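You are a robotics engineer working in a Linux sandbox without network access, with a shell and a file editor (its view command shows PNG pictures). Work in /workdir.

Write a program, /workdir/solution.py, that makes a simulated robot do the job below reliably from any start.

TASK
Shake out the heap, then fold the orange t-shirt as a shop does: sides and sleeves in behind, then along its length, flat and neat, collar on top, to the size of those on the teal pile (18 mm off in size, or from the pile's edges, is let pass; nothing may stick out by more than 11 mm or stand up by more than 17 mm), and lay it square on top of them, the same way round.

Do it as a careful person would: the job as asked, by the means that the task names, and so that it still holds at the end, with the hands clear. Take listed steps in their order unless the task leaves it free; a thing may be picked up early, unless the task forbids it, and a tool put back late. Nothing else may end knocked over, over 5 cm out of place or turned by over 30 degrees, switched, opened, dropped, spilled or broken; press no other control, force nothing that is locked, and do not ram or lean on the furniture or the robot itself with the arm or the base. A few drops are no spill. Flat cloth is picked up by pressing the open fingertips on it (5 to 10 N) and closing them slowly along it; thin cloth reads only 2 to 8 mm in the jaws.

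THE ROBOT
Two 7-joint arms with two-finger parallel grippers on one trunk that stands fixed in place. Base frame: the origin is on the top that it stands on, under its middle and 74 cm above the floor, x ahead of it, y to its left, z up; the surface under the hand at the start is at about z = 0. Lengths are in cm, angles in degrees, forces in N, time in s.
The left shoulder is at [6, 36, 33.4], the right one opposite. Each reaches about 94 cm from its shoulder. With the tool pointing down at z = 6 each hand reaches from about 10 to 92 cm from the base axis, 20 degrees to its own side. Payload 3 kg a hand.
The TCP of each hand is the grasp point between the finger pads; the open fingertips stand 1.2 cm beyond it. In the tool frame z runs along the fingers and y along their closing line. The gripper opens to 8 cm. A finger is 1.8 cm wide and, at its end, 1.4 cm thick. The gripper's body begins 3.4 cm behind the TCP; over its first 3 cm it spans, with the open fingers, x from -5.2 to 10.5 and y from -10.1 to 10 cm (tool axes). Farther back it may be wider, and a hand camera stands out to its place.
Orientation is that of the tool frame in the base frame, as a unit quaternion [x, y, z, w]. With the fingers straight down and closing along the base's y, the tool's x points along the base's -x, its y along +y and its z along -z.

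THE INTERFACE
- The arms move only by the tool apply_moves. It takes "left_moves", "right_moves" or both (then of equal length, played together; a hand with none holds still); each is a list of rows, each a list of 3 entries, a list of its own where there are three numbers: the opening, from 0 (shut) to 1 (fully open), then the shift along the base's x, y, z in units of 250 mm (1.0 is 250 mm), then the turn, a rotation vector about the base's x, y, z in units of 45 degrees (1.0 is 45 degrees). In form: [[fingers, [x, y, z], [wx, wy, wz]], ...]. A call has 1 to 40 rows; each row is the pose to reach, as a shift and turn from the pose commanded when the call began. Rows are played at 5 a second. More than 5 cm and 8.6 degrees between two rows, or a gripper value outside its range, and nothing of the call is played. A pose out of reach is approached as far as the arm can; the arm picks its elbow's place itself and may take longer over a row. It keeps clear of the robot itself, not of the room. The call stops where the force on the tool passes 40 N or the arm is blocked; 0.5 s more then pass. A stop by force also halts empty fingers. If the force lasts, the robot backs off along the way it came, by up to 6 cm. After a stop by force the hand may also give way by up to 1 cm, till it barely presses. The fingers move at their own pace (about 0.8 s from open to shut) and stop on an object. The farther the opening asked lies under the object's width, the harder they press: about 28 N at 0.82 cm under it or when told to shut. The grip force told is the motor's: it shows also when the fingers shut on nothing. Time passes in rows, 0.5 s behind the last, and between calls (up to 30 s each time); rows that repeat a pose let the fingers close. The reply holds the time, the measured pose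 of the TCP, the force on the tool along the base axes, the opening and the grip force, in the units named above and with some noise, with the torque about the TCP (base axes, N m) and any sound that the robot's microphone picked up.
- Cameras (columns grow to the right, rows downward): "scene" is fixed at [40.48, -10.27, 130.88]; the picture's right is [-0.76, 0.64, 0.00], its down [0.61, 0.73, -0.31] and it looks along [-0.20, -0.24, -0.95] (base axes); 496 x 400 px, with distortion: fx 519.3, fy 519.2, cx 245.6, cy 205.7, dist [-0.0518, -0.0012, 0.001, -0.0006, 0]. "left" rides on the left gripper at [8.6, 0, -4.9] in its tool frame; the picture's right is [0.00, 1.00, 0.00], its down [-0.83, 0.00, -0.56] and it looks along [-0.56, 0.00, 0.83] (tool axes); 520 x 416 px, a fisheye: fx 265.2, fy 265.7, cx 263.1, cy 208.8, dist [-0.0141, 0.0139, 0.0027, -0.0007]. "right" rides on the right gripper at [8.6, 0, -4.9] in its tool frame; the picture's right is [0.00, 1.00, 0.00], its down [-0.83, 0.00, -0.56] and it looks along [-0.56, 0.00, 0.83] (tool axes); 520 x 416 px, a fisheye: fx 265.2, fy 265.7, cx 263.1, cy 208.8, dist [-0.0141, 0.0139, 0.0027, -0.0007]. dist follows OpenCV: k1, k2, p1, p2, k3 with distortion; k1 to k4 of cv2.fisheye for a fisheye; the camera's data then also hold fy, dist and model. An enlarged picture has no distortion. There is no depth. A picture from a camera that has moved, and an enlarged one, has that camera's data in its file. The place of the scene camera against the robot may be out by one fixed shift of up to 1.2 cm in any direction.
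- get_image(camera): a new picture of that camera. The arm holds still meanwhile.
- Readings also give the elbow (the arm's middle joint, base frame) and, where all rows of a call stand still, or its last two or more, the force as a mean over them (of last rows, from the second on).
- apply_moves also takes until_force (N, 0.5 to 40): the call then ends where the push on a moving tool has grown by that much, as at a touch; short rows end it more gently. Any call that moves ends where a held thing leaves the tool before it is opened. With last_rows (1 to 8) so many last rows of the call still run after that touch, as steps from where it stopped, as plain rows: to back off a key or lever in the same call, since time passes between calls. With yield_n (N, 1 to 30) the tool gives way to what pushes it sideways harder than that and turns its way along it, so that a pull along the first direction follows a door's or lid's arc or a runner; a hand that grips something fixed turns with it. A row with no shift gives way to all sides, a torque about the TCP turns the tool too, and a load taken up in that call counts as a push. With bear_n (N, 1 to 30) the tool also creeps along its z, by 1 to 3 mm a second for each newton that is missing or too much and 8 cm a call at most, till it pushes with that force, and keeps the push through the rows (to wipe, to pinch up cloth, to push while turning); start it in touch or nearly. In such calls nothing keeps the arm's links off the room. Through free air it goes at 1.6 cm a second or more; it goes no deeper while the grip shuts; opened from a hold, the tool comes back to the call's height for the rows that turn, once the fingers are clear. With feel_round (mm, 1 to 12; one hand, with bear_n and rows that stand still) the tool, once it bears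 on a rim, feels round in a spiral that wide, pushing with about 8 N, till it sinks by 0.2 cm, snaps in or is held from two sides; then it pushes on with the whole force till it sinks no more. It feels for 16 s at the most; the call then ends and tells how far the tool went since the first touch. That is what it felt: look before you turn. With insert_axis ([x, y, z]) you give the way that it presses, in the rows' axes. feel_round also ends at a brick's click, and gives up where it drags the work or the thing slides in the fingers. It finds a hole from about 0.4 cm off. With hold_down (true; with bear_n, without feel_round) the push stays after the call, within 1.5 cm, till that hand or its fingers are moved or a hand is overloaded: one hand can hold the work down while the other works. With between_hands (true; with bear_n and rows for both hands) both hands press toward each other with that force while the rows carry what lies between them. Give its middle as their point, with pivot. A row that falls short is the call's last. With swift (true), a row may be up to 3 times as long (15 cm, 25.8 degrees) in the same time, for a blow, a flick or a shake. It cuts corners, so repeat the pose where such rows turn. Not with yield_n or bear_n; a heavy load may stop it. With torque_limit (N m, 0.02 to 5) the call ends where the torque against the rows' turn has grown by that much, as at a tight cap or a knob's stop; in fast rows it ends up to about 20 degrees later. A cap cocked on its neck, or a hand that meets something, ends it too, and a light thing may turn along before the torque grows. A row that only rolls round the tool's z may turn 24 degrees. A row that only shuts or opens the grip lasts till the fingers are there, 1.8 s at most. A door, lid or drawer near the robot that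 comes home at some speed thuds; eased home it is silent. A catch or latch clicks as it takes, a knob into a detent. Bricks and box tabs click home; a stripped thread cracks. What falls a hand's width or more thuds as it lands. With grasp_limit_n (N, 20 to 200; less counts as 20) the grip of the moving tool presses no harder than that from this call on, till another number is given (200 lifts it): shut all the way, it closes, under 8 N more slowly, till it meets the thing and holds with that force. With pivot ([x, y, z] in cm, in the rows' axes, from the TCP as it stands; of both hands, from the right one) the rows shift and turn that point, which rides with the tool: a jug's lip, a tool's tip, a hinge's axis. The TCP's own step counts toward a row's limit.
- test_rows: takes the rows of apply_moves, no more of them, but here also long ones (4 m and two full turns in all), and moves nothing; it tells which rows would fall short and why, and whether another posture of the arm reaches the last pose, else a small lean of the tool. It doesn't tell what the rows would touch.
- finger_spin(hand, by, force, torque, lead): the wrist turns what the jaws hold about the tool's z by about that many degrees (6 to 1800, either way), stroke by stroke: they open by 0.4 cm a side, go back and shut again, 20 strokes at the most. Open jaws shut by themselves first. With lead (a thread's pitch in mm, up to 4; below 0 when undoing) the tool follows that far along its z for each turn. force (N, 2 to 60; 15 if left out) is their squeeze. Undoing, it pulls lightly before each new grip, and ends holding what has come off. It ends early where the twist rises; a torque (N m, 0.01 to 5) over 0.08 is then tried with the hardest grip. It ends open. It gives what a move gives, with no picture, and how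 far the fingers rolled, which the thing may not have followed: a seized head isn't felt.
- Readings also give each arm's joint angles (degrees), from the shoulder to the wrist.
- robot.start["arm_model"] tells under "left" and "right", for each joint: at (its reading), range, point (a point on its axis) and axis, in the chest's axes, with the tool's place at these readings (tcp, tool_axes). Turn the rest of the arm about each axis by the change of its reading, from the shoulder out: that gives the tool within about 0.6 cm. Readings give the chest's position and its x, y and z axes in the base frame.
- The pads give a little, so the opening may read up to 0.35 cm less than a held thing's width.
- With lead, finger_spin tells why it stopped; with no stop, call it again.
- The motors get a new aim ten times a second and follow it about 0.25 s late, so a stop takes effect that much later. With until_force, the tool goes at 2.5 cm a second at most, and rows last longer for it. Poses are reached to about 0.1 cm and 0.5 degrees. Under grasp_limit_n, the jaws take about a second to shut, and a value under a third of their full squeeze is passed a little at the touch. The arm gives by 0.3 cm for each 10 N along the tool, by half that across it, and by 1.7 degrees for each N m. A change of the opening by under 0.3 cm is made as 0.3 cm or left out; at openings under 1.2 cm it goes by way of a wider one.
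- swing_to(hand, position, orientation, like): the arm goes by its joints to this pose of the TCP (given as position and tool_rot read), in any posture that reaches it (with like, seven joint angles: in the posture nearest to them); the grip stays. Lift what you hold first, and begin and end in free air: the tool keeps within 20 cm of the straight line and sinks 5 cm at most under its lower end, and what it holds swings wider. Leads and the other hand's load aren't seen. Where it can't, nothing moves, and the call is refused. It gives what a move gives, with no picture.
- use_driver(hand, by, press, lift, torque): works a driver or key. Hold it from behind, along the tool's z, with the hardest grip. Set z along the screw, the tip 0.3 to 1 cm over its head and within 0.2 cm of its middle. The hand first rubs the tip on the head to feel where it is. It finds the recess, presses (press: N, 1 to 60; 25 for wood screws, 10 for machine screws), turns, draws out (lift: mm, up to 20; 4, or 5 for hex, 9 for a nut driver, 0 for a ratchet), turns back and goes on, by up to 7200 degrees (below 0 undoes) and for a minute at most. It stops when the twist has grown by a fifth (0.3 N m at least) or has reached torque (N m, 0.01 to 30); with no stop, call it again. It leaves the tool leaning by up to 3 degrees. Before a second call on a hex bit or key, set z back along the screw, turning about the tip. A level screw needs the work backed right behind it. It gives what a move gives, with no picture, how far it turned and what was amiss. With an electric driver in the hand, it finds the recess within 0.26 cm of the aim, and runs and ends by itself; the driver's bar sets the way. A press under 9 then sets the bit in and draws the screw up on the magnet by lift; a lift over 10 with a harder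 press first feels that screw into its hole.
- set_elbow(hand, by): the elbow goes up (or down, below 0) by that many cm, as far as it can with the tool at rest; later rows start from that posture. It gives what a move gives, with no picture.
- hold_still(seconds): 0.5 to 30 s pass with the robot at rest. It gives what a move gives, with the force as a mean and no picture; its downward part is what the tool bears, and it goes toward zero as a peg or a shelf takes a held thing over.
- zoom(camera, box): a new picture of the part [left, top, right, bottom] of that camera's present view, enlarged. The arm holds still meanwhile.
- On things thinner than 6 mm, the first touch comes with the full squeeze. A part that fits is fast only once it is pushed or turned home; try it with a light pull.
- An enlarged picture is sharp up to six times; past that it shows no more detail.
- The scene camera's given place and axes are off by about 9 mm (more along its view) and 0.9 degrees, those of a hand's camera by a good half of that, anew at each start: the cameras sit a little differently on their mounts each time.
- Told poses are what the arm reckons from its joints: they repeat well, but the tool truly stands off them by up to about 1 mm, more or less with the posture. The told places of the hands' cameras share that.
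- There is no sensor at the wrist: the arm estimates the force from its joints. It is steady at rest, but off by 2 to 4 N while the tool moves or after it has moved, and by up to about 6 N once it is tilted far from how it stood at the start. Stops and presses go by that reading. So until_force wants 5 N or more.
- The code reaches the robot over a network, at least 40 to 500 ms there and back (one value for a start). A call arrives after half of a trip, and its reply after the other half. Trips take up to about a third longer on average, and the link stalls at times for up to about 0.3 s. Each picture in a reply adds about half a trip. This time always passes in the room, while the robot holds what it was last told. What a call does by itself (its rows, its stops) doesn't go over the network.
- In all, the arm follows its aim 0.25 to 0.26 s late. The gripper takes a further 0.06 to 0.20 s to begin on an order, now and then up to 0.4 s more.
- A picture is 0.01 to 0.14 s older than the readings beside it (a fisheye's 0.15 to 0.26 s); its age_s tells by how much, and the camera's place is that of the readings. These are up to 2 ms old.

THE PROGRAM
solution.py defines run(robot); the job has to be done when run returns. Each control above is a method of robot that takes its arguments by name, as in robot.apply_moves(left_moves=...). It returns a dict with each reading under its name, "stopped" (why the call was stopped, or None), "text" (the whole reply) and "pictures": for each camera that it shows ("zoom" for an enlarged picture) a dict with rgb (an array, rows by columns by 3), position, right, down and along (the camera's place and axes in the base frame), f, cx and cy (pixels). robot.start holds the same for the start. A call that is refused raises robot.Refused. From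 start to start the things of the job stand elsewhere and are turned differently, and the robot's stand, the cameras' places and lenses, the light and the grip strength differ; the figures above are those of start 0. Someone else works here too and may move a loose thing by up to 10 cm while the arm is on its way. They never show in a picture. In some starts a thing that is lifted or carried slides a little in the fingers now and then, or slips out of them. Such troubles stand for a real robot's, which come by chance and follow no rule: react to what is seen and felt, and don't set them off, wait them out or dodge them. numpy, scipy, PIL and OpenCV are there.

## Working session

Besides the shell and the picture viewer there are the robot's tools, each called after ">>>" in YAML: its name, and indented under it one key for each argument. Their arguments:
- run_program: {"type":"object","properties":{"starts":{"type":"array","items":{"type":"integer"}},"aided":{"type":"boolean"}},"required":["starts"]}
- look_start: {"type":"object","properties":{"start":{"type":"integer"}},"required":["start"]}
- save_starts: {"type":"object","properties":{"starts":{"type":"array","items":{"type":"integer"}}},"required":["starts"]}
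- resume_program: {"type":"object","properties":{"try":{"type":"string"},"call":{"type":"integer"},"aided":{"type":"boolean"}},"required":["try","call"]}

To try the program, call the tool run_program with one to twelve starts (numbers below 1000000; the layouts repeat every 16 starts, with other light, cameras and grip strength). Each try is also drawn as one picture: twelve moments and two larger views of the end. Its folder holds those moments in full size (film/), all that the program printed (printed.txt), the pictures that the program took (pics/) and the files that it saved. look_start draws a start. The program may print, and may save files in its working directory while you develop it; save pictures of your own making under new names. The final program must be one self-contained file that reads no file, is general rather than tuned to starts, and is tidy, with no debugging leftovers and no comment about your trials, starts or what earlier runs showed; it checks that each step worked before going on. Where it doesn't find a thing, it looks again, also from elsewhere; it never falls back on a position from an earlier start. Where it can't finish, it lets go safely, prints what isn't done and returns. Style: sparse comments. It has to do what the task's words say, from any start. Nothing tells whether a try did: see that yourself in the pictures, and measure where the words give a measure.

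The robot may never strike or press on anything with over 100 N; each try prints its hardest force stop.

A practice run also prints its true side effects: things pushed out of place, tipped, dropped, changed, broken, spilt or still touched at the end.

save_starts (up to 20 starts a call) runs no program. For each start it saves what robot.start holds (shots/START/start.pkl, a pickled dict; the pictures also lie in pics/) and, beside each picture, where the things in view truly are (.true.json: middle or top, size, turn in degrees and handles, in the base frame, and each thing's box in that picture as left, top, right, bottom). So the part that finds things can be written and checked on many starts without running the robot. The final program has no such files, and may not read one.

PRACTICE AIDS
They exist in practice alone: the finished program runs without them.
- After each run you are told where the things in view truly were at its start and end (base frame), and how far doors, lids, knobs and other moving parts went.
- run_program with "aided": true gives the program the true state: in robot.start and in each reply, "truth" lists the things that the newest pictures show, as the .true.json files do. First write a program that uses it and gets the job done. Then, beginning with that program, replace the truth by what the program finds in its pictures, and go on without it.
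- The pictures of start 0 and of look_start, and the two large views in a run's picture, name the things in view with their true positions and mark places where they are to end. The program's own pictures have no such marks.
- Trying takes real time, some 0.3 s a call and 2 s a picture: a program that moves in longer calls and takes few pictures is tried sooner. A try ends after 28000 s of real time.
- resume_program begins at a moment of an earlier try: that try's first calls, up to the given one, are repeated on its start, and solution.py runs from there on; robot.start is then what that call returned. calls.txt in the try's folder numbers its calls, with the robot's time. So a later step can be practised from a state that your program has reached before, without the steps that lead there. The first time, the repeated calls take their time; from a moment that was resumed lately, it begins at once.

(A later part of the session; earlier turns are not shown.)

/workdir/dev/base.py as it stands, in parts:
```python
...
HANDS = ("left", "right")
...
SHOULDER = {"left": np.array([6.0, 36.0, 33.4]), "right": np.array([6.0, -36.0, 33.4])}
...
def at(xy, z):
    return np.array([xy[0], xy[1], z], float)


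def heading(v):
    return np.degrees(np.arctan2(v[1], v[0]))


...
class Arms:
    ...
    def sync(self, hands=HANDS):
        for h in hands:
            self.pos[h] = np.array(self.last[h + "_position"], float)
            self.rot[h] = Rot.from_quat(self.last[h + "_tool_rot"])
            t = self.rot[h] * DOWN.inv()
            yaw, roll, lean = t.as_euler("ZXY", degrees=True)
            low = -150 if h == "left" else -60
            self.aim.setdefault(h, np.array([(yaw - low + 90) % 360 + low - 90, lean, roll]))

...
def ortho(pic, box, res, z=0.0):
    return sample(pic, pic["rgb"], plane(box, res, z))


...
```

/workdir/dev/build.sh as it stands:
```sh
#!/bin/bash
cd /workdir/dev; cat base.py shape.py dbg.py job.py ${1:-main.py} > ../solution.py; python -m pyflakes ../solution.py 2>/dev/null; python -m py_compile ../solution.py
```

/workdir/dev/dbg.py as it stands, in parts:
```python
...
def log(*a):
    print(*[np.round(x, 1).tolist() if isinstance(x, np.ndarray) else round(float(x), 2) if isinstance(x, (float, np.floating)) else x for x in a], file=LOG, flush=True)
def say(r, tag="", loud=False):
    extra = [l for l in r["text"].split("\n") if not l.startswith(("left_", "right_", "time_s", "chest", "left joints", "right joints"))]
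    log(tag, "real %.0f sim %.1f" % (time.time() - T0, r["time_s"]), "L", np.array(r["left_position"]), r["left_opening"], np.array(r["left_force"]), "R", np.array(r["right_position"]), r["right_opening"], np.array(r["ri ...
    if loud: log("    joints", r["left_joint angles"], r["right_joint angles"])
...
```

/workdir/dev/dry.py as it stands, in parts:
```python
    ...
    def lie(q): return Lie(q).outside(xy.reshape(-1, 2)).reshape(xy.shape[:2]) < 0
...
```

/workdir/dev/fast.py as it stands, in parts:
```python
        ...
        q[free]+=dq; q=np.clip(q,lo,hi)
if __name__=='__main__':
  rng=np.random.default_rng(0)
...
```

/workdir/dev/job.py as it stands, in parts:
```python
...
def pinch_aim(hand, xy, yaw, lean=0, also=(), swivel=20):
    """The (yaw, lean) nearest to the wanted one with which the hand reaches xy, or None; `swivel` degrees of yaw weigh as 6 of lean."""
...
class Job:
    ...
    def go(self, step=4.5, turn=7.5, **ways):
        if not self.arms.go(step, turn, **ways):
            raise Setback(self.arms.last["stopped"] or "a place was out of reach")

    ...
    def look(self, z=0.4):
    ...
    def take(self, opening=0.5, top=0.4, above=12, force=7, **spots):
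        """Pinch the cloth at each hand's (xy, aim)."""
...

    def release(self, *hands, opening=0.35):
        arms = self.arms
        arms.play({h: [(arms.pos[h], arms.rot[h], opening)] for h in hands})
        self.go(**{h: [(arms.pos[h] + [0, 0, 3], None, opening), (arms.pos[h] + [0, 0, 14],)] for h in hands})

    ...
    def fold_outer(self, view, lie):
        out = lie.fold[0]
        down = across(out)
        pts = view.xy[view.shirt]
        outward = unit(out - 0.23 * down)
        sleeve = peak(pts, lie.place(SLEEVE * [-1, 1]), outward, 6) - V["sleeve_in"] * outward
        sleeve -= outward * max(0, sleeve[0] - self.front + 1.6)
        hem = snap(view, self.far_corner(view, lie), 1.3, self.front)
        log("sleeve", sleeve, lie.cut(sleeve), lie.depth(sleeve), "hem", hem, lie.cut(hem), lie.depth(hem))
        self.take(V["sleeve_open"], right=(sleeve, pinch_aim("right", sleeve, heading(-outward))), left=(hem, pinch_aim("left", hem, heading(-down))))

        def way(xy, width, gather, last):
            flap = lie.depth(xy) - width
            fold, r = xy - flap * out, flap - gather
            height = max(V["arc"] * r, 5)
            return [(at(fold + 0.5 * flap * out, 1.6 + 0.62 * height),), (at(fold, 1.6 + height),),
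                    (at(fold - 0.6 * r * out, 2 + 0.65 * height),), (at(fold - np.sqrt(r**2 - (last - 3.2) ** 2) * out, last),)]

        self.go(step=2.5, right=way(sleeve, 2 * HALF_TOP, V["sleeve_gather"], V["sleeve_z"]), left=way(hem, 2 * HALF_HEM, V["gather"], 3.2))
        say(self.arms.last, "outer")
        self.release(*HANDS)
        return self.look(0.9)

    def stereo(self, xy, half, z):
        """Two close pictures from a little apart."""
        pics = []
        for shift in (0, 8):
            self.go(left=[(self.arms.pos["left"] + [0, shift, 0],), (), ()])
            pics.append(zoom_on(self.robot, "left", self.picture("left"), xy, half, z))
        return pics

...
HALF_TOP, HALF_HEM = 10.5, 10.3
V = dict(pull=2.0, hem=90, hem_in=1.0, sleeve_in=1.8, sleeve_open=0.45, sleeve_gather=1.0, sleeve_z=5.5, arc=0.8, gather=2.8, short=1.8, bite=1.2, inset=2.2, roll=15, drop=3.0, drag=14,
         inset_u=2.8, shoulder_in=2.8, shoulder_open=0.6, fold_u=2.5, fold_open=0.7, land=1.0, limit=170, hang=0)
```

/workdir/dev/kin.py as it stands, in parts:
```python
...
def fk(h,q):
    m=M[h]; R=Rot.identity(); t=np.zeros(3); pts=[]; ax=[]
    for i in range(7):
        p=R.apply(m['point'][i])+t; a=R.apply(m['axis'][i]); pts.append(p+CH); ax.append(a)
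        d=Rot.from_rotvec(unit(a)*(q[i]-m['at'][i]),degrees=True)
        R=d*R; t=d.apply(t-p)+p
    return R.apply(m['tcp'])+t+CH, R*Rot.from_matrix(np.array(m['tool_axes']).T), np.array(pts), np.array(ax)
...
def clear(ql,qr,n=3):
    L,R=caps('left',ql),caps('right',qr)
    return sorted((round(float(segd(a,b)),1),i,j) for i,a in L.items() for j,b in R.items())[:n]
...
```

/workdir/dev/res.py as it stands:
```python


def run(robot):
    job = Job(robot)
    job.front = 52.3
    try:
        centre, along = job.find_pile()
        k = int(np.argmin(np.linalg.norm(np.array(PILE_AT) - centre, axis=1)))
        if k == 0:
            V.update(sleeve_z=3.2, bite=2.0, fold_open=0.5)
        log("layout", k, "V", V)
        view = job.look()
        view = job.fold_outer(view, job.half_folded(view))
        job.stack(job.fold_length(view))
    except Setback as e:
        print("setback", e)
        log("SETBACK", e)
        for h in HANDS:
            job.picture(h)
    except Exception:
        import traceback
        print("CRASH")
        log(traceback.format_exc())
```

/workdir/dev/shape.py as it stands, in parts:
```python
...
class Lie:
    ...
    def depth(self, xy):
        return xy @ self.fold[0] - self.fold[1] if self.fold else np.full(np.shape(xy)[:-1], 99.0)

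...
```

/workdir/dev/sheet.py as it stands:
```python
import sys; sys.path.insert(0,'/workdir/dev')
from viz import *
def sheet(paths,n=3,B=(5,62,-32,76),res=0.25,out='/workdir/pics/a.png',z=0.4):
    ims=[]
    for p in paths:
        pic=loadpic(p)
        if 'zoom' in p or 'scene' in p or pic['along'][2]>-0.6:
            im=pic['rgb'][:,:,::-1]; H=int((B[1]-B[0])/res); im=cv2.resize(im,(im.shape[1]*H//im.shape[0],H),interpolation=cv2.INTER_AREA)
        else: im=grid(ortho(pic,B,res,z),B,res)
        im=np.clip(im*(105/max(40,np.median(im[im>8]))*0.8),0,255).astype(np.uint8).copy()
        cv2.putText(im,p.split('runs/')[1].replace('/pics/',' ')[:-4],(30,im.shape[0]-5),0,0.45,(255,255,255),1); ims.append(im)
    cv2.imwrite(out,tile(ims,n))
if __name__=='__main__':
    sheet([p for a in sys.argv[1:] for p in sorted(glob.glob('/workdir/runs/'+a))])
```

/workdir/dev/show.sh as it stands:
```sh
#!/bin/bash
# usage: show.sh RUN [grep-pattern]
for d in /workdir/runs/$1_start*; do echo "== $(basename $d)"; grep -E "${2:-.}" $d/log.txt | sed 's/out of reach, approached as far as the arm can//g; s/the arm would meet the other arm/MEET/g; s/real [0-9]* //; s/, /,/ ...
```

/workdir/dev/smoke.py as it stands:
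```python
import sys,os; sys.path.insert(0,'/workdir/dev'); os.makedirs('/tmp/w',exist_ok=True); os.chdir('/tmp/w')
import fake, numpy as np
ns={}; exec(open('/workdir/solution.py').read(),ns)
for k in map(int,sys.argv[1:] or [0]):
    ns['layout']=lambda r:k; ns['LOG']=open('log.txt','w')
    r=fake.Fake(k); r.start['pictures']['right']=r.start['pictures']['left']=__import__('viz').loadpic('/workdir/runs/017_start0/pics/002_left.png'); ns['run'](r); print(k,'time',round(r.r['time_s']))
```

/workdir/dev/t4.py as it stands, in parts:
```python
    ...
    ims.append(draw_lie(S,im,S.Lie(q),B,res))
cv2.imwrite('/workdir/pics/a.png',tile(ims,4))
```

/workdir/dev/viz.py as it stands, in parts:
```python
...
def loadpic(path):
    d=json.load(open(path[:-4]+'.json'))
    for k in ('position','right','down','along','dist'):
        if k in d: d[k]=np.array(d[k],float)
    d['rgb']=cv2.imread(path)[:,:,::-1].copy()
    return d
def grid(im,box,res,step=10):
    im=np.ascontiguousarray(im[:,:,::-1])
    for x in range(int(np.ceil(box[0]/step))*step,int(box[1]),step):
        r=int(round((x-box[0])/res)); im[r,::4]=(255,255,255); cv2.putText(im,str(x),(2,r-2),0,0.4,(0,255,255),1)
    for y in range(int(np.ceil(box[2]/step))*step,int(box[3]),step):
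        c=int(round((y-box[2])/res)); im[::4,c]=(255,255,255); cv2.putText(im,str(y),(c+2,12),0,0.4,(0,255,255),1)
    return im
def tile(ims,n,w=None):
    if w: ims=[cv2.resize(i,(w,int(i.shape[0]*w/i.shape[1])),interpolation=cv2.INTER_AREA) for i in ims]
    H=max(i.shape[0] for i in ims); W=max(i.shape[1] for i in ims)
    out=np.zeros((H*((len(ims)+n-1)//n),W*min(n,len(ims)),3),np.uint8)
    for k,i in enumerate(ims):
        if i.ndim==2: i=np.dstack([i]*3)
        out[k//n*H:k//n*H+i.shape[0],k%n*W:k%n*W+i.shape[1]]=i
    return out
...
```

>>> run_program:
  starts: [0,2,15,6,13,8]
  aided: true

```text
start 0: the program ran to its end; ended at 241 s after 91 calls; force stops 0; side effects: none; picture: runs/024_start0/film.png
truly, at the start (base frame, cm): orange t-shirt middle [26.2, -45.4, 3.6], its own corners (two of the hem, then the upper outer ends) [[26.6, -38.1, 0.3], [28.3, -46.6, 2.0], [16.1, -47.0, 0.1], [33.9, -40.0, 0.1]], the middle of its top edge [21.4, -54.7, 0.3], 17% lying open; folded teal t-shirt middle [32.2, -9.6, 3.1], turned 72.0 degrees; folded teal t-shirt middle [31.2, -9.7, 1.0], turned 69.0 degrees
truly, at the end (base frame, cm): orange t-shirt middle [26.2, -45.4, 3.6], its own corners (two of the hem, then the upper outer ends) [[26.6, -38.1, 0.3], [28.3, -46.6, 2.0], [16.1, -47.0, 0.1], [33.9, -40.0, 0.1]], the middle of its top edge [21.4, -54.7, 0.3], 17% lying open; folded teal t-shirt middle [32.2, -9.6, 3.1], turned 72.0 degrees; folded teal t-shirt middle [31.2, -9.7, 1.0], turned 69.0 degrees

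start 2: the program ran to its end; ended at 145 s after 61 calls; force stops 0; side effects: none; picture: runs/024_start2/film.png
truly, at the start (base frame, cm): orange t-shirt middle [26.2, -45.4, 3.6], its own corners (two of the hem, then the upper outer ends) [[26.6, -38.1, 0.3], [28.3, -46.6, 2.0], [16.1, -47.0, 0.1], [33.9, -40.0, 0.1]], the middle of its top edge [21.4, -54.7, 0.3], 17% lying open; folded teal t-shirt middle [28.8, -6.2, 3.1], turned 95.0 degrees; folded teal t-shirt middle [27.6, -7.0, 1.0], turned 93.0 degrees
truly, at the end (base frame, cm): orange t-shirt middle [26.2, -45.4, 3.6], its own corners (two of the hem, then the upper outer ends) [[26.6, -38.1, 0.3], [28.3, -46.6, 2.0], [16.1, -47.0, 0.1], [33.9, -40.0, 0.1]], the middle of its top edge [21.4, -54.7, 0.3], 17% lying open; folded teal t-shirt middle [28.8, -6.2, 3.1], turned 95.0 degrees; folded teal t-shirt middle [27.6, -7.0, 1.0], turned 93.0 degrees
setback stopped in row 4 (left hand): the arm was blocked (arm near the other arm); the commanded pose is now the measured one

start 15: the program ran to its end; ended at 167 s after 61 calls; force stops 0; side effects: none; picture: runs/024_start15/film.png
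truly, at the start (base frame, cm): orange t-shirt middle [26.2, -45.4, 3.6], its own corners (two of the hem, then the upper outer ends) [[26.6, -38.1, 0.3], [28.3, -46.6, 2.0], [16.1, -47.0, 0.1], [33.9, -40.0, 0.1]], the middle of its top edge [21.4, -54.7, 0.3], 17% lying open; folded teal t-shirt middle [32.2, -14.9, 3.1], turned 121.0 degrees; folded teal t-shirt middle [31.6, -15.8, 1.0], turned 118.0 degrees
truly, at the end (base frame, cm): orange t-shirt middle [26.2, -45.4, 3.6], its own corners (two of the hem, then the upper outer ends) [[26.6, -38.1, 0.3], [28.3, -46.6, 2.0], [16.1, -47.0, 0.1], [33.9, -40.0, 0.1]], the middle of its top edge [21.4, -54.7, 0.3], 17% lying open; folded teal t-shirt middle [32.2, -14.9, 3.1], turned 121.0 degrees; folded teal t-shirt middle [31.6, -15.8, 1.0], turned 118.0 degrees
setback stopped in row 4 (left hand): the arm was blocked (arm near the other arm); the commanded pose is now the measured one

start 6: the program ran to its end; ended at 148 s after 61 calls; force stops 0; side effects: none; picture: runs/024_start6/film.png
truly, at the start (base frame, cm): orange t-shirt middle [26.2, -45.4, 3.6], its own corners (two of the hem, then the upper outer ends) [[26.6, -38.1, 0.3], [28.3, -46.6, 2.0], [16.1, -47.0, 0.1], [33.9, -40.0, 0.1]], the middle of its top edge [21.4, -54.7, 0.3], 17% lying open; folded teal t-shirt middle [32.5, -4.5, 3.1], turned 107.0 degrees; folded teal t-shirt middle [31.5, -5.8, 1.0], turned 104.0 degrees
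truly, at the end (base frame, cm): orange t-shirt middle [26.2, -45.4, 3.6], its own corners (two of the hem, then the upper outer ends) [[26.6, -38.1, 0.3], [28.3, -46.6, 2.0], [16.1, -47.0, 0.1], [33.9, -40.0, 0.1]], the middle of its top edge [21.4, -54.7, 0.3], 17% lying open; folded teal t-shirt middle [32.5, -4.5, 3.1], turned 107.0 degrees; folded teal t-shirt middle [31.5, -5.8, 1.0], turned 104.0 degrees
setback stopped in row 4 (left hand): the arm was blocked (arm near the other arm); the commanded pose is now the measured one

start 13: the program ran to its end; ended at 148 s after 61 calls; force stops 0; side effects: none; picture: runs/024_start13/film.png
truly, at the start (base frame, cm): orange t-shirt middle [26.2, -45.4, 3.6], its own corners (two of the hem, then the upper outer ends) [[26.6, -38.1, 0.3], [28.3, -46.6, 2.0], [16.1, -47.0, 0.1], [33.9, -40.0, 0.1]], the middle of its top edge [21.4, -54.7, 0.3], 17% lying open; folded teal t-shirt middle [32.9, -14.5, 3.1], turned 70.0 degrees; folded teal t-shirt middle [31.9, -14.7, 1.0], turned 67.0 degrees
truly, at the end (base frame, cm): orange t-shirt middle [26.2, -45.4, 3.6], its own corners (two of the hem, then the upper outer ends) [[26.6, -38.1, 0.3], [28.3, -46.6, 2.0], [16.1, -47.0, 0.1], [33.9, -40.0, 0.1]], the middle of its top edge [21.4, -54.7, 0.3], 17% lying open; folded teal t-shirt middle [32.9, -14.5, 3.1], turned 70.0 degrees; folded teal t-shirt middle [31.9, -14.7, 1.0], turned 67.0 degrees
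setback stopped in row 4 (left hand): the arm was blocked (arm near the other arm); the commanded pose is now the measured one

start 8: the program ran to its end; ended at 238 s after 92 calls; force stops 0; side effects: none; picture: runs/024_start8/film.png
truly, at the start (base frame, cm): orange t-shirt middle [26.2, -45.4, 3.6], its own corners (two of the hem, then the upper outer ends) [[26.6, -38.1, 0.3], [28.3, -46.6, 2.0], [16.1, -47.0, 0.1], [33.9, -40.0, 0.1]], the middle of its top edge [21.4, -54.7, 0.3], 17% lying open; folded teal t-shirt middle [29.1, -6.9, 3.1], turned 117.0 degrees; folded teal t-shirt middle [28.4, -7.7, 1.0], turned 114.0 degrees
truly, at the end (base frame, cm): orange t-shirt middle [26.2, -45.4, 3.6], its own corners (two of the hem, then the upper outer ends) [[26.6, -38.1, 0.3], [28.3, -46.6, 2.0], [16.1, -47.0, 0.1], [33.9, -40.0, 0.1]], the middle of its top edge [21.4, -54.7, 0.3], 17% lying open; folded teal t-shirt middle [29.1, -6.9, 3.1], turned 117.0 degrees; folded teal t-shirt middle [28.4, -7.7, 1.0], turned 114.0 degrees
```

```bash
cd /workdir; dev/show.sh 024 "SHORT|SETB|CRASH|setback" 250
```

```text
== 024_start0
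== 024_start13
SHORT sim 147.5 L [37.3,58.7,9.3] 2.81 [2.1,1.0,-1.2] R [22.9,25.6,11.9] 2.81 [0.6,-1.3,-1.0] stopped in row 4 (left hand): the arm was blocked (arm near the other 
SETBACK stopped in row 4 (left hand): the arm was blocked (arm near the other arm); the commanded pose is now the measured one
== 024_start15
SHORT sim 165.8 L [37.3,58.7,9.2] 2.8 [-0.3,0.1,1.2] R [22.9,25.6,11.7] 2.8 [-1.5,2.5,-0.3] stopped in row 4 (left hand): the arm was blocked (arm near the other 
SETBACK stopped in row 4 (left hand): the arm was blocked (arm near the other arm); the commanded pose is now the measured one
== 024_start2
SHORT sim 145.1 L [37.2,58.7,9.2] 2.79 [-0.7,-0.4,1.2] R [22.8,25.6,11.7] 2.79 [1.3,0.1,-2.8] stopped in row 4 (left hand): the arm was blocked (arm near the other 
SETBACK stopped in row 4 (left hand): the arm was blocked (arm near the other arm); the commanded pose is now the measured one
== 024_start6
SHORT sim 148.1 L [37.2,58.7,8.5] 2.81 [-2.5,-1.6,-1.3] R [22.9,25.5,11.0] 2.81 [0.2,-0.9,-0.9] stopped in row 4 (left hand): the arm was blocked (arm near the other 
SETBACK stopped in row 4 (left hand): the arm was blocked (arm near the other arm); the commanded pose is now the measured one
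== 024_start8
```

```bash
cd /workdir; for s in 2 6 13; do grep -A1 SHORT runs/024_start$s/log.txt | tail -1; done; grep -B0 -A0 "^outer" runs/024_start0/log.txt runs/021_start*/log.txt | cut -c1-200; cd dev; python - <<'EOF'
from kin import *
import re
for s in (2,6,13):
    t=open(f'/workdir/runs/024_start{s}/log.txt').read().split('SHORT')[1].split('\n')[1]
    l,r=[eval(x) for x in re.findall(r'\[[^\]]*\]',t)]
    print(clear(l,r,4), fk('left',l)[2][3].round(1))
print(clear([-32.3, 15.9, -3.4, 157.3, 9.0, 7.0, -142.2],[48.4, 43.0, 26.5, 102.9, -27.7, 41.2, 111.0]))
EOF
```

```text
    joints [-56.2, 5.0, 18.9, 158.5, -6.0, 16.8, -128.7] [72.7, 31.6, 2.1, 107.7, -2.0, 40.2, -84.0]
    joints [-54.3, 6.3, 16.7, 158.5, -6.1, 15.5, -128.9] [72.6, 32.5, 2.2, 107.3, -2.2, 40.4, -84.0]
    joints [-56.7, 4.7, 19.4, 158.6, -6.4, 16.6, -128.4] [73.1, 31.4, 1.6, 107.6, -1.1, 40.7, -85.0]
runs/024_start0/log.txt:outer real 163 sim 148.4 L [37.1, 58.6, 3.2] 0.0 [0.0, 0.0, 1.9] R [22.8, 25.5, 5.5] 0.0 [1.4, -0.5, 2.5] 
--
runs/021_start0/log.txt:outer real 1452 sim 175.9 L [36.9, 60.8, 3.0] 0.25 [-1.0, -0.5, 1.0] R [24.8, 27.9, 3.0] 0.22 [0.5, -1.1, -0.9] 
--
runs/021_start1/log.txt:outer real 1599 sim 177.8 L [41.2, 59.5, 2.9] 0.43 [-1.1, 0.0, -0.8] R [25.8, 27.6, 2.8] 0.22 [1.3, 0.0, -0.7] 
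--
runs/021_start2/log.txt:outer real 1293 sim 152.2 L [35.0, 59.7, 2.9] 0.23 [-0.4, 0.4, 2.1] R [24.1, 25.9, 2.7] 0.27 [0.5, -1.0, 1.3] 
--
runs/021_start4/log.txt:outer real 1219 sim 150.9 L [40.7, 59.3, 3.0] 0.24 [-1.0, 2.8, -1.0] R [27.8, 25.5, 2.8] 0.31 [2.5, -1.5, -1.8] 
--
runs/021_start6/log.txt:outer real 1415 sim 171.2 L [39.6, 59.6, 2.9] 0.25 [-1.3, 0.6, 0.1] R [27.8, 25.9, 2.8] 0.34 [-1.2, -0.6, -0.4] 
[(2.5, 'sh', 'j6'), (3.2, 'sh', 'plate'), (4.8, 'sh', 'w7'), (5.5, 'sh', 'w6')] [14.1 43.3 64.2]
[(2.3, 'sh', 'j6'), (3.0, 'sh', 'plate'), (5.1, 'sh', 'w7'), (5.7, 'sh', 'w6')] [14.5 43.8 63.9]
[(2.4, 'sh', 'j6'), (3.1, 'sh', 'plate'), (4.7, 'sh', 'w7'), (5.4, 'sh', 'w6')] [14.  43.1 64.3]
[(3.9, 'col', 'cam'), (5.4, 'sh', 'j6'), (6.0, 'sh', 'plate')]
```

```bash
cd /workdir; python - <<'EOF'
s=open('/workdir/dev/job.py').read()
old=s[s.index("        self.take(V[\"sleeve_open\"]"):s.index("    def stereo(self")]
new='''        aims = {"right": pinch_aim("right", sleeve, heading(-outward)), "left": pinch_aim("left", hem, heading(-down))}
        self.take(V["sleeve_open"], right=(sleeve, aims["right"]), left=(hem, aims["left"]))

        def way(xy, width, gather, slope, aim):
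            flap = lie.depth(xy) - width
            fold, r = xy - flap * out, flap - gather
            reach = r * np.cos(np.radians(slope))
            while np.linalg.norm(fold - reach * out - SHOULDER["left"][:2]) < 21.5:
                reach -= 0.2
            height, last = max(V["arc"] * r, 5), max(3.2, 2 + np.sqrt(r**2 - reach**2))
            return [(at(fold + 0.5 * flap * out, 1.6 + 0.62 * height),), (at(fold, 1.6 + height), aim),
                    (at(fold - 0.6 * reach * out, max(2 + 0.65 * height, last + 0.5)),), (at(fold - reach * out, last),)]

        self.go(step=2.5, right=way(sleeve, 2 * HALF_TOP, V["sleeve_gather"], V["slope"], (aims["right"][0], -8)), left=way(hem, 2 * HALF_HEM, V["gather"], 0, None))
        say(self.arms.last, "outer")
        self.release(*HANDS, away=[4, -4, 4])
        return self.look(0.9)

'''
s=s.replace(old,new)
s=s.replace('''    def release(self, *hands, opening=0.35):''','''    def release(self, *hands, opening=0.35, away=(0, 0, 11)):''')
s=s.replace("(arms.pos[h] + [0, 0, 14],)] for h in hands})","(arms.pos[h] + [0, 0, 3] + away,)] for h in hands})")
s=s.replace("sleeve_z=5.5","slope=35")
open('/workdir/dev/job.py','w').write(s)
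s=open('/workdir/dev/res.py').read()
s=s.replace("sleeve_z=3.2, ","sleeve_gather=3.0, slope=15, ")
open('/workdir/dev/res.py','w').write(s)
EOF
dev/build.sh dry.py; python dev/smoke.py 2; grep outer /tmp/w/log.txt
```

```text
2 time 192
outer real 3 sim 129.2 L [37.2, 58.6, 3.2] 0.4 [0.0, 0.0, 0.0] R [25.0, 25.2, 9.8] 0.4 [0.0, 0.0, 0.0] 
```

>>> run_program:
  starts: [2,15,6,13]
  aided: true

```text
start 2: the program ran to its end; ended at 230 s after 91 calls; force stops 0; side effects: none; picture: runs/025_start2/film.png
truly, at the start (base frame, cm): orange t-shirt middle [26.2, -45.4, 3.6], its own corners (two of the hem, then the upper outer ends) [[26.6, -38.1, 0.3], [28.3, -46.6, 2.0], [16.1, -47.0, 0.1], [33.9, -40.0, 0.1]], the middle of its top edge [21.4, -54.7, 0.3], 17% lying open; folded teal t-shirt middle [28.8, -6.2, 3.1], turned 95.0 degrees; folded teal t-shirt middle [27.6, -7.0, 1.0], turned 93.0 degrees
truly, at the end (base frame, cm): orange t-shirt middle [26.2, -45.4, 3.6], its own corners (two of the hem, then the upper outer ends) [[26.6, -38.1, 0.3], [28.3, -46.6, 2.0], [16.1, -47.0, 0.1], [33.9, -40.0, 0.1]], the middle of its top edge [21.4, -54.7, 0.3], 17% lying open; folded teal t-shirt middle [28.8, -6.2, 3.1], turned 95.0 degrees; folded teal t-shirt middle [27.6, -7.0, 1.0], turned 93.0 degrees

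start 15: the program ran to its end; ended at 265 s after 92 calls; force stops 0; side effects: none; picture: runs/025_start15/film.png
truly, at the start (base frame, cm): orange t-shirt middle [26.2, -45.4, 3.6], its own corners (two of the hem, then the upper outer ends) [[26.6, -38.1, 0.3], [28.3, -46.6, 2.0], [16.1, -47.0, 0.1], [33.9, -40.0, 0.1]], the middle of its top edge [21.4, -54.7, 0.3], 17% lying open; folded teal t-shirt middle [32.2, -14.9, 3.1], turned 121.0 degrees; folded teal t-shirt middle [31.6, -15.8, 1.0], turned 118.0 degrees
truly, at the end (base frame, cm): orange t-shirt middle [26.2, -45.4, 3.6], its own corners (two of the hem, then the upper outer ends) [[26.6, -38.1, 0.3], [28.3, -46.6, 2.0], [16.1, -47.0, 0.1], [33.9, -40.0, 0.1]], the middle of its top edge [21.4, -54.7, 0.3], 17% lying open; folded teal t-shirt middle [32.2, -14.9, 3.1], turned 121.0 degrees; folded teal t-shirt middle [31.6, -15.8, 1.0], turned 118.0 degrees

start 6: the program ran to its end; ended at 230 s after 91 calls; force stops 0; side effects: none; picture: runs/025_start6/film.png
truly, at the start (base frame, cm): orange t-shirt middle [26.2, -45.4, 3.6], its own corners (two of the hem, then the upper outer ends) [[26.6, -38.1, 0.3], [28.3, -46.6, 2.0], [16.1, -47.0, 0.1], [33.9, -40.0, 0.1]], the middle of its top edge [21.4, -54.7, 0.3], 17% lying open; folded teal t-shirt middle [32.5, -4.5, 3.1], turned 107.0 degrees; folded teal t-shirt middle [31.5, -5.8, 1.0], turned 104.0 degrees
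truly, at the end (base frame, cm): orange t-shirt middle [26.2, -45.4, 3.6], its own corners (two of the hem, then the upper outer ends) [[26.6, -38.1, 0.3], [28.3, -46.6, 2.0], [16.1, -47.0, 0.1], [33.9, -40.0, 0.1]], the middle of its top edge [21.4, -54.7, 0.3], 17% lying open; folded teal t-shirt middle [32.5, -4.5, 3.1], turned 107.0 degrees; folded teal t-shirt middle [31.5, -5.8, 1.0], turned 104.0 degrees

start 13: the program ran to its end; ended at 233 s after 91 calls; force stops 0; side effects: none; picture: runs/025_start13/film.png
truly, at the start (base frame, cm): orange t-shirt middle [26.2, -45.4, 3.6], its own corners (two of the hem, then the upper outer ends) [[26.6, -38.1, 0.3], [28.3, -46.6, 2.0], [16.1, -47.0, 0.1], [33.9, -40.0, 0.1]], the middle of its top edge [21.4, -54.7, 0.3], 17% lying open; folded teal t-shirt middle [32.9, -14.5, 3.1], turned 70.0 degrees; folded teal t-shirt middle [31.9, -14.7, 1.0], turned 67.0 degrees
truly, at the end (base frame, cm): orange t-shirt middle [26.2, -45.4, 3.6], its own corners (two of the hem, then the upper outer ends) [[26.6, -38.1, 0.3], [28.3, -46.6, 2.0], [16.1, -47.0, 0.1], [33.9, -40.0, 0.1]], the middle of its top edge [21.4, -54.7, 0.3], 17% lying open; folded teal t-shirt middle [32.9, -14.5, 3.1], turned 70.0 degrees; folded teal t-shirt middle [31.9, -14.7, 1.0], turned 67.0 degrees
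```

```bash
cd /workdir; dev/show.sh 025 "SHORT|SETB|CRASH|setback" 250
```

```text
== 025_start13
== 025_start15
== 025_start2
== 025_start6
```

```bash
cd /workdir; dev/build.sh res.py; cat > dev/relief.py <<'EOF'
import sys; sys.path.insert(0,'/workdir/dev')
from viz import *
from base import plane
from scipy import ndimage
def relief(a,b,box,res,z):
    def grey(p):
        g=ortho(p,box,res,z).astype(np.float32).sum(2); g=np.log(g+10)
        g=cv2.GaussianBlur(g,(0,0),0.7)-cv2.GaussianBlur(g,(0,0),6); g/=np.sqrt(cv2.GaussianBlur(g*g,(0,0),8))+0.004
        return np.clip(128+45*g,0,255).astype(np.uint8)
    dis=cv2.DISOpticalFlow_create(cv2.DISOPTICAL_FLOW_PRESET_MEDIUM); dis.setFinestScale(0); dis.setPatchSize(12); dis.setPatchStride(3)
    flow=dis.calc(grey(a),grey(b),None)[...,::-1]*res
    B=(b['position']-a['position'])[:2]; n=np.linalg.norm(B); d=-(flow@B)/n; H=a['position'][2]-z
    return z+H*d/(n+d)
def centre_of(p,z):
    h,w=p['rgb'].shape[:2]; d=p['along']+p['right']*(w/2-p['cx'])/p['f']+p['down']*(h/2-p['cy'])/p['f']
    return (p['position']+d*(z-p['position'][2])/d[2])[:2]
def pairs(run):
    Z=sorted(glob.glob(run+'/pics/*_zoom.png')); P=[loadpic(z) for z in Z]
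    return [(Z[i],P[i],P[i+1]) for i in range(len(P)-1) if abs(np.linalg.norm(P[i+1]['position']-P[i]['position'])-8)<0.7]
def draw(name,a,b,px=330):
    half=a['rgb'].shape[1]/2/a['f']*a['position'][2]*0.95; c=centre_of(a,2); z=5 if c[1]<3 else 1
    half=min(half,27); hx=min(half,16); box=(c[0]-hx,c[0]+hx,c[1]-half,c[1]+half); res=half/260
    h=relief(a,b,box,res,z); lo=4 if z==5 else 0
    col=cv2.applyColorMap(np.clip((h-lo)/5*255,0,255).astype(np.uint8),cv2.COLORMAP_TURBO)
    im=ortho(a,box,res,z+1); im=np.clip(im*(95/np.median(im)),0,255).astype(np.uint8); im=grid(im,box,res)
    out=np.hstack([im,col]); out=cv2.resize(out,(out.shape[1]*px//out.shape[0],px),interpolation=cv2.INTER_AREA)
    cv2.putText(out,name.split('runs/')[1].replace('/pics/',' ')[:-9],(5,px-5),0,0.45,(255,255,255),1)
    return out
if __name__=='__main__':
    ims=[draw(*p,px=int(sys.argv[2])) for r in sys.argv[3:] for d in sorted(glob.glob('/workdir/runs/'+r)) for p in pairs(d)]
    cv2.imwrite('/workdir/pics/a.png',tile(ims,int(sys.argv[1])))
EOF
```

```text
(no output)
```

>>> resume_program:
  try: "021_start2"
  call: 63
  aided: true

```text
start 2: the program ran to its end; ended at 202 s after 32 calls; force stops 0; side effects: tee is still touched; picture: runs/026_start2/film.png
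truly, at the start (base frame, cm): orange t-shirt middle [26.2, -45.4, 3.6], its own corners (two of the hem, then the upper outer ends) [[26.6, -38.1, 0.3], [28.3, -46.6, 2.0], [16.1, -47.0, 0.1], [33.9, -40.0, 0.1]], the middle of its top edge [21.4, -54.7, 0.3], 17% lying open; folded teal t-shirt middle [28.8, -6.2, 3.1], turned 95.0 degrees; folded teal t-shirt middle [27.6, -7.0, 1.0], turned 93.0 degrees
truly, at the end (base frame, cm): orange t-shirt middle [25.7, 36.0, 1.1], its own corners (two of the hem, then the upper outer ends) [[27.1, 61.6, 0.8], [33.7, 60.3, 1.5], [26.2, 20.7, 3.7], [30.1, 24.0, 1.7]], the middle of its top edge [21.9, 14.5, 1.0], 48% lying open; folded teal t-shirt middle [28.8, -6.2, 3.1], turned 95.0 degrees; folded teal t-shirt middle [27.6, -7.0, 1.0], turned 93.0 degrees
setback stopped in row 2 (right hand): the held thing left the tool; the commanded pose is now the measured one
```

```bash
cd /workdir; grep -v joints runs/026_start2/log.txt | uniq | cut -c1-200; python dev/relief.py 1 400 026_start2
```

```text
   truth [[26.9, 62.8, 0.8], [46.2, 59.8, 0.2], [49.7, 21.7, 0.5], [30.2, 25.6, 1.1], [22.0, 15.7, 0.2]] open 0.74 top 2.1
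pile [28.6, -6.4] [22.9, 20.6] 95.39
layout 2 V {'pull': 2.0, 'hem': 90, 'hem_in': 1.0, 'sleeve_in': 1.8, 'sleeve_open': 0.45, 'sleeve_gather': 1.0, 'slope': 35, 'arc': 0.8, 'gather': 2.8, 'short': 1.8, 'bite': 1.2, 'inset': 2.2, 'roll':
   truth [[26.9, 62.8, 0.8], [46.2, 59.8, 0.2], [49.7, 21.7, 0.5], [30.2, 25.6, 1.1], [22.0, 15.7, 0.2]] open 0.74 top 2.1
half folded [25.1, 38.2, 80.4, 1.0, -0.0, -7.6, -9.6] miss 0.01 fold at [8.7, 10.6]
sleeve [48.2, 23.0] [-25.1, 12.7] 34.47 hem [45.0, 58.4] [-15.9, 46.7] 26.64
pinch 0.45 7 real 42 sim 157.7 L [45.1, 58.4, 1.5] 0.0 [-0.2, 0.1, 6.7] R [48.3, 23.2, 1.5] 0.33 [-3.0, -2.7, 8.3] 
pinch 0.60 7 real 112 sim 167.1 L [45.0, 58.3, 1.5] 0.39 [-2.3, -1.3, 9.7] R [48.3, 23.2, 1.5] 0.33 [-2.5, -2.7, 8.0] 
outer real 142 sim 170.3 L [35.7, 59.6, 3.0] 0.39 [0.0, 0.6, 0.9] R [25.0, 25.9, 9.2] 0.33 [0.5, -1.4, -2.2] 
   truth [[28.1, 62.9, 0.8], [34.8, 61.4, 1.4], [25.4, 22.8, 1.9], [30.6, 25.8, 0.9], [22.5, 15.9, 0.2]] open 0.48 top 3.5
strip widths 17.23 19.02 length 49.08 heading 79.88 ends [21.2, 14.6] [29.8, 62.9]
   truth [[28.1, 62.9, 0.8], [34.8, 61.4, 1.4], [25.4, 22.8, 1.9], [30.6, 25.8, 0.9], [22.5, 15.9, 0.2]] open 0.48 top 3.5
shoulders [21.7, 17.7] 5.79 3.19
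swing real 177 sim 185.1 L [50.0, 33.0, 18.0] 8.0 [-1.4, -0.6, 0.4] R [37.9, -38.2, 37.4] 8.0 [-2.4, 1.0, -0.2] 
swing real 180 sim 189.0 L [50.0, 33.1, 18.0] 8.0 [0.0, -0.5, 0.4] R [30.0, 8.1, 20.0] 8.0 [0.1, -2.0, -0.4] 
pinch 0.60 7 real 229 sim 199.6 L [27.3, 16.7, 1.8] 0.2 [-1.5, -1.6, 4.1] R [16.3, 18.8, 1.7] 0.18 [-1.2, -1.4, 7.0] 
lifted real 243 sim 200.6 L [27.2, 16.8, 4.6] 0.2 [-0.2, -0.5, 0.4] R [16.2, 18.6, 4.4] 0.17 [1.1, -1.0, -0.8] 
SHORT real 252 sim 201.5 L [28.3, 16.4, 7.2] 0.2 [0.7, -0.2, 0.7] R [17.1, 18.3, 7.2] 0.0 [-0.2, -0.4, -2.2] stopped in row 2 (right hand): the held thing left the tool; the comma
SETBACK stopped in row 2 (right hand): the held thing left the tool; the commanded pose is now the measured one
   truth [[27.1, 61.6, 0.8], [33.7, 60.3, 1.5], [26.2, 20.7, 3.7], [30.1, 24.0, 1.7], [21.9, 14.5, 1.0]] open 0.48 top 6.8
```

View /workdir/pics/a.png

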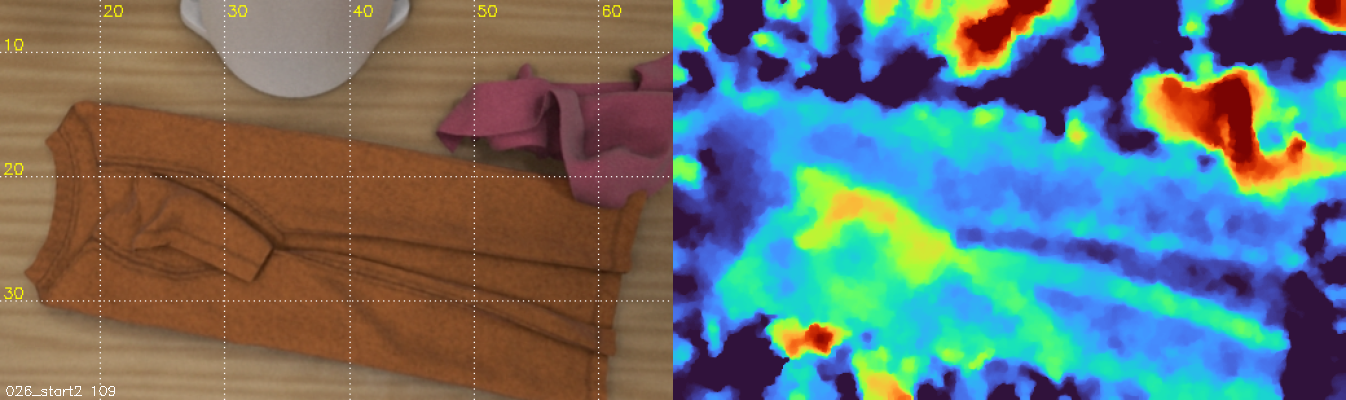

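```bash
cd /workdir; awk '{printf "%s:%.1f(%s) ", $1, $2-p, substr($4,1,3); p=$2}' runs/021_start2/calls.txt; echo; cp pics/a.png /tmp/keep.png; python - <<'EOF'
import sys; sys.path.insert(0,'dev')
from sheet import *
import re
ps=[]
for s in range(12):
    L=sorted(glob.glob(f'/workdir/runs/021_start{s}/pics/*_left.png'))
    ps.append([p for p in L if 18<loadpic(p)['position'][2]<30][0])
sheet(ps,n=6,B=(24,52,16,50),res=0.13)
EOF
```

```text
1:2.8(app) 2:0.1(get) 3:0.1(get) 4:2.6(app) 5:1.8(app) 6:2.7(app) 7:3.4(app) 8:3.6(app) 9:2.2(app) 10:1.3(hol) 11:0.1(get) 12:3.8(app) 13:2.4(app) 14:0.1(get) 15:2.6(app) 16:6.6(app) 17:2.5(app) 18:2.0(app) 19:1.4(app) 20:1.4(app) 21:1.4(app) 22:1.3(app) 23:1.4(app) 24:0.8(app) 25:1.6(app) 26:6.0(app) 27:1.3(app) 28:1.7(app) 29:2.3(app) 30:4.2(app) 31:4.6(swi) 32:0.0(get) 33:5.8(app) 34:2.8(app) 35:1.1(app) 36:1.2(app) 37:3.4(app) 38:1.4(app) 39:1.4(app) 40:1.3(app) 41:0.8(app) 42:2.0(app) 43:5.8(app) 44:1.0(app) 45:1.4(app) 46:1.7(app) 47:3.6(app) 48:0.1(get) 49:0.5(zoo) 50:4.0(app) 51:6.8(app) 52:1.1(app) 53:3.2(app) 54:1.4(app) 55:1.4(app) 56:0.8(app) 57:1.6(app) 58:6.0(app) 59:1.2(app) 60:1.5(app) 61:2.4(app) 62:4.3(app) 63:0.1(get) 64:4.9(app) 65:2.3(app) 66:3.8(app) 67:1.2(app) 68:1.5(app) 69:1.4(app) 70:3.9(app) 71:1.9(swi) 72:0.1(get) 73:0.3(zoo) 74:4.6(swi) 75:3.7(swi) 76:2.0(app) 77:2.5(app) 78:3.5(app) 79:2.4(app) 80:1.1(app) 81:6.8(app) 82:1.5(app) 83:4.2(app) 84:0.1(get) 85:4.6(app) 86:1.0(app) 87:1.8(app) 88:2.4(app) 89:4.2(app) 90:3.4(swi) 91:2.1(swi) 92:0.1(get) 93:0.3(zoo) 94:2.8(app) 95:0.1(get) 96:0.2(zoo) 97:5.7(swi) 98:3.9(swi) 99:1.5(app) 100:2.9(app) 101:6.6(app) 102:1.0(app) 103:7.0(app) 104:0.1(get) 105:4.4(app) 106:1.2(app) 107:2.1(app) 108:3.0(app) 109:2.3(app) 110:0.1(get) 111:0.2(zoo) 
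```

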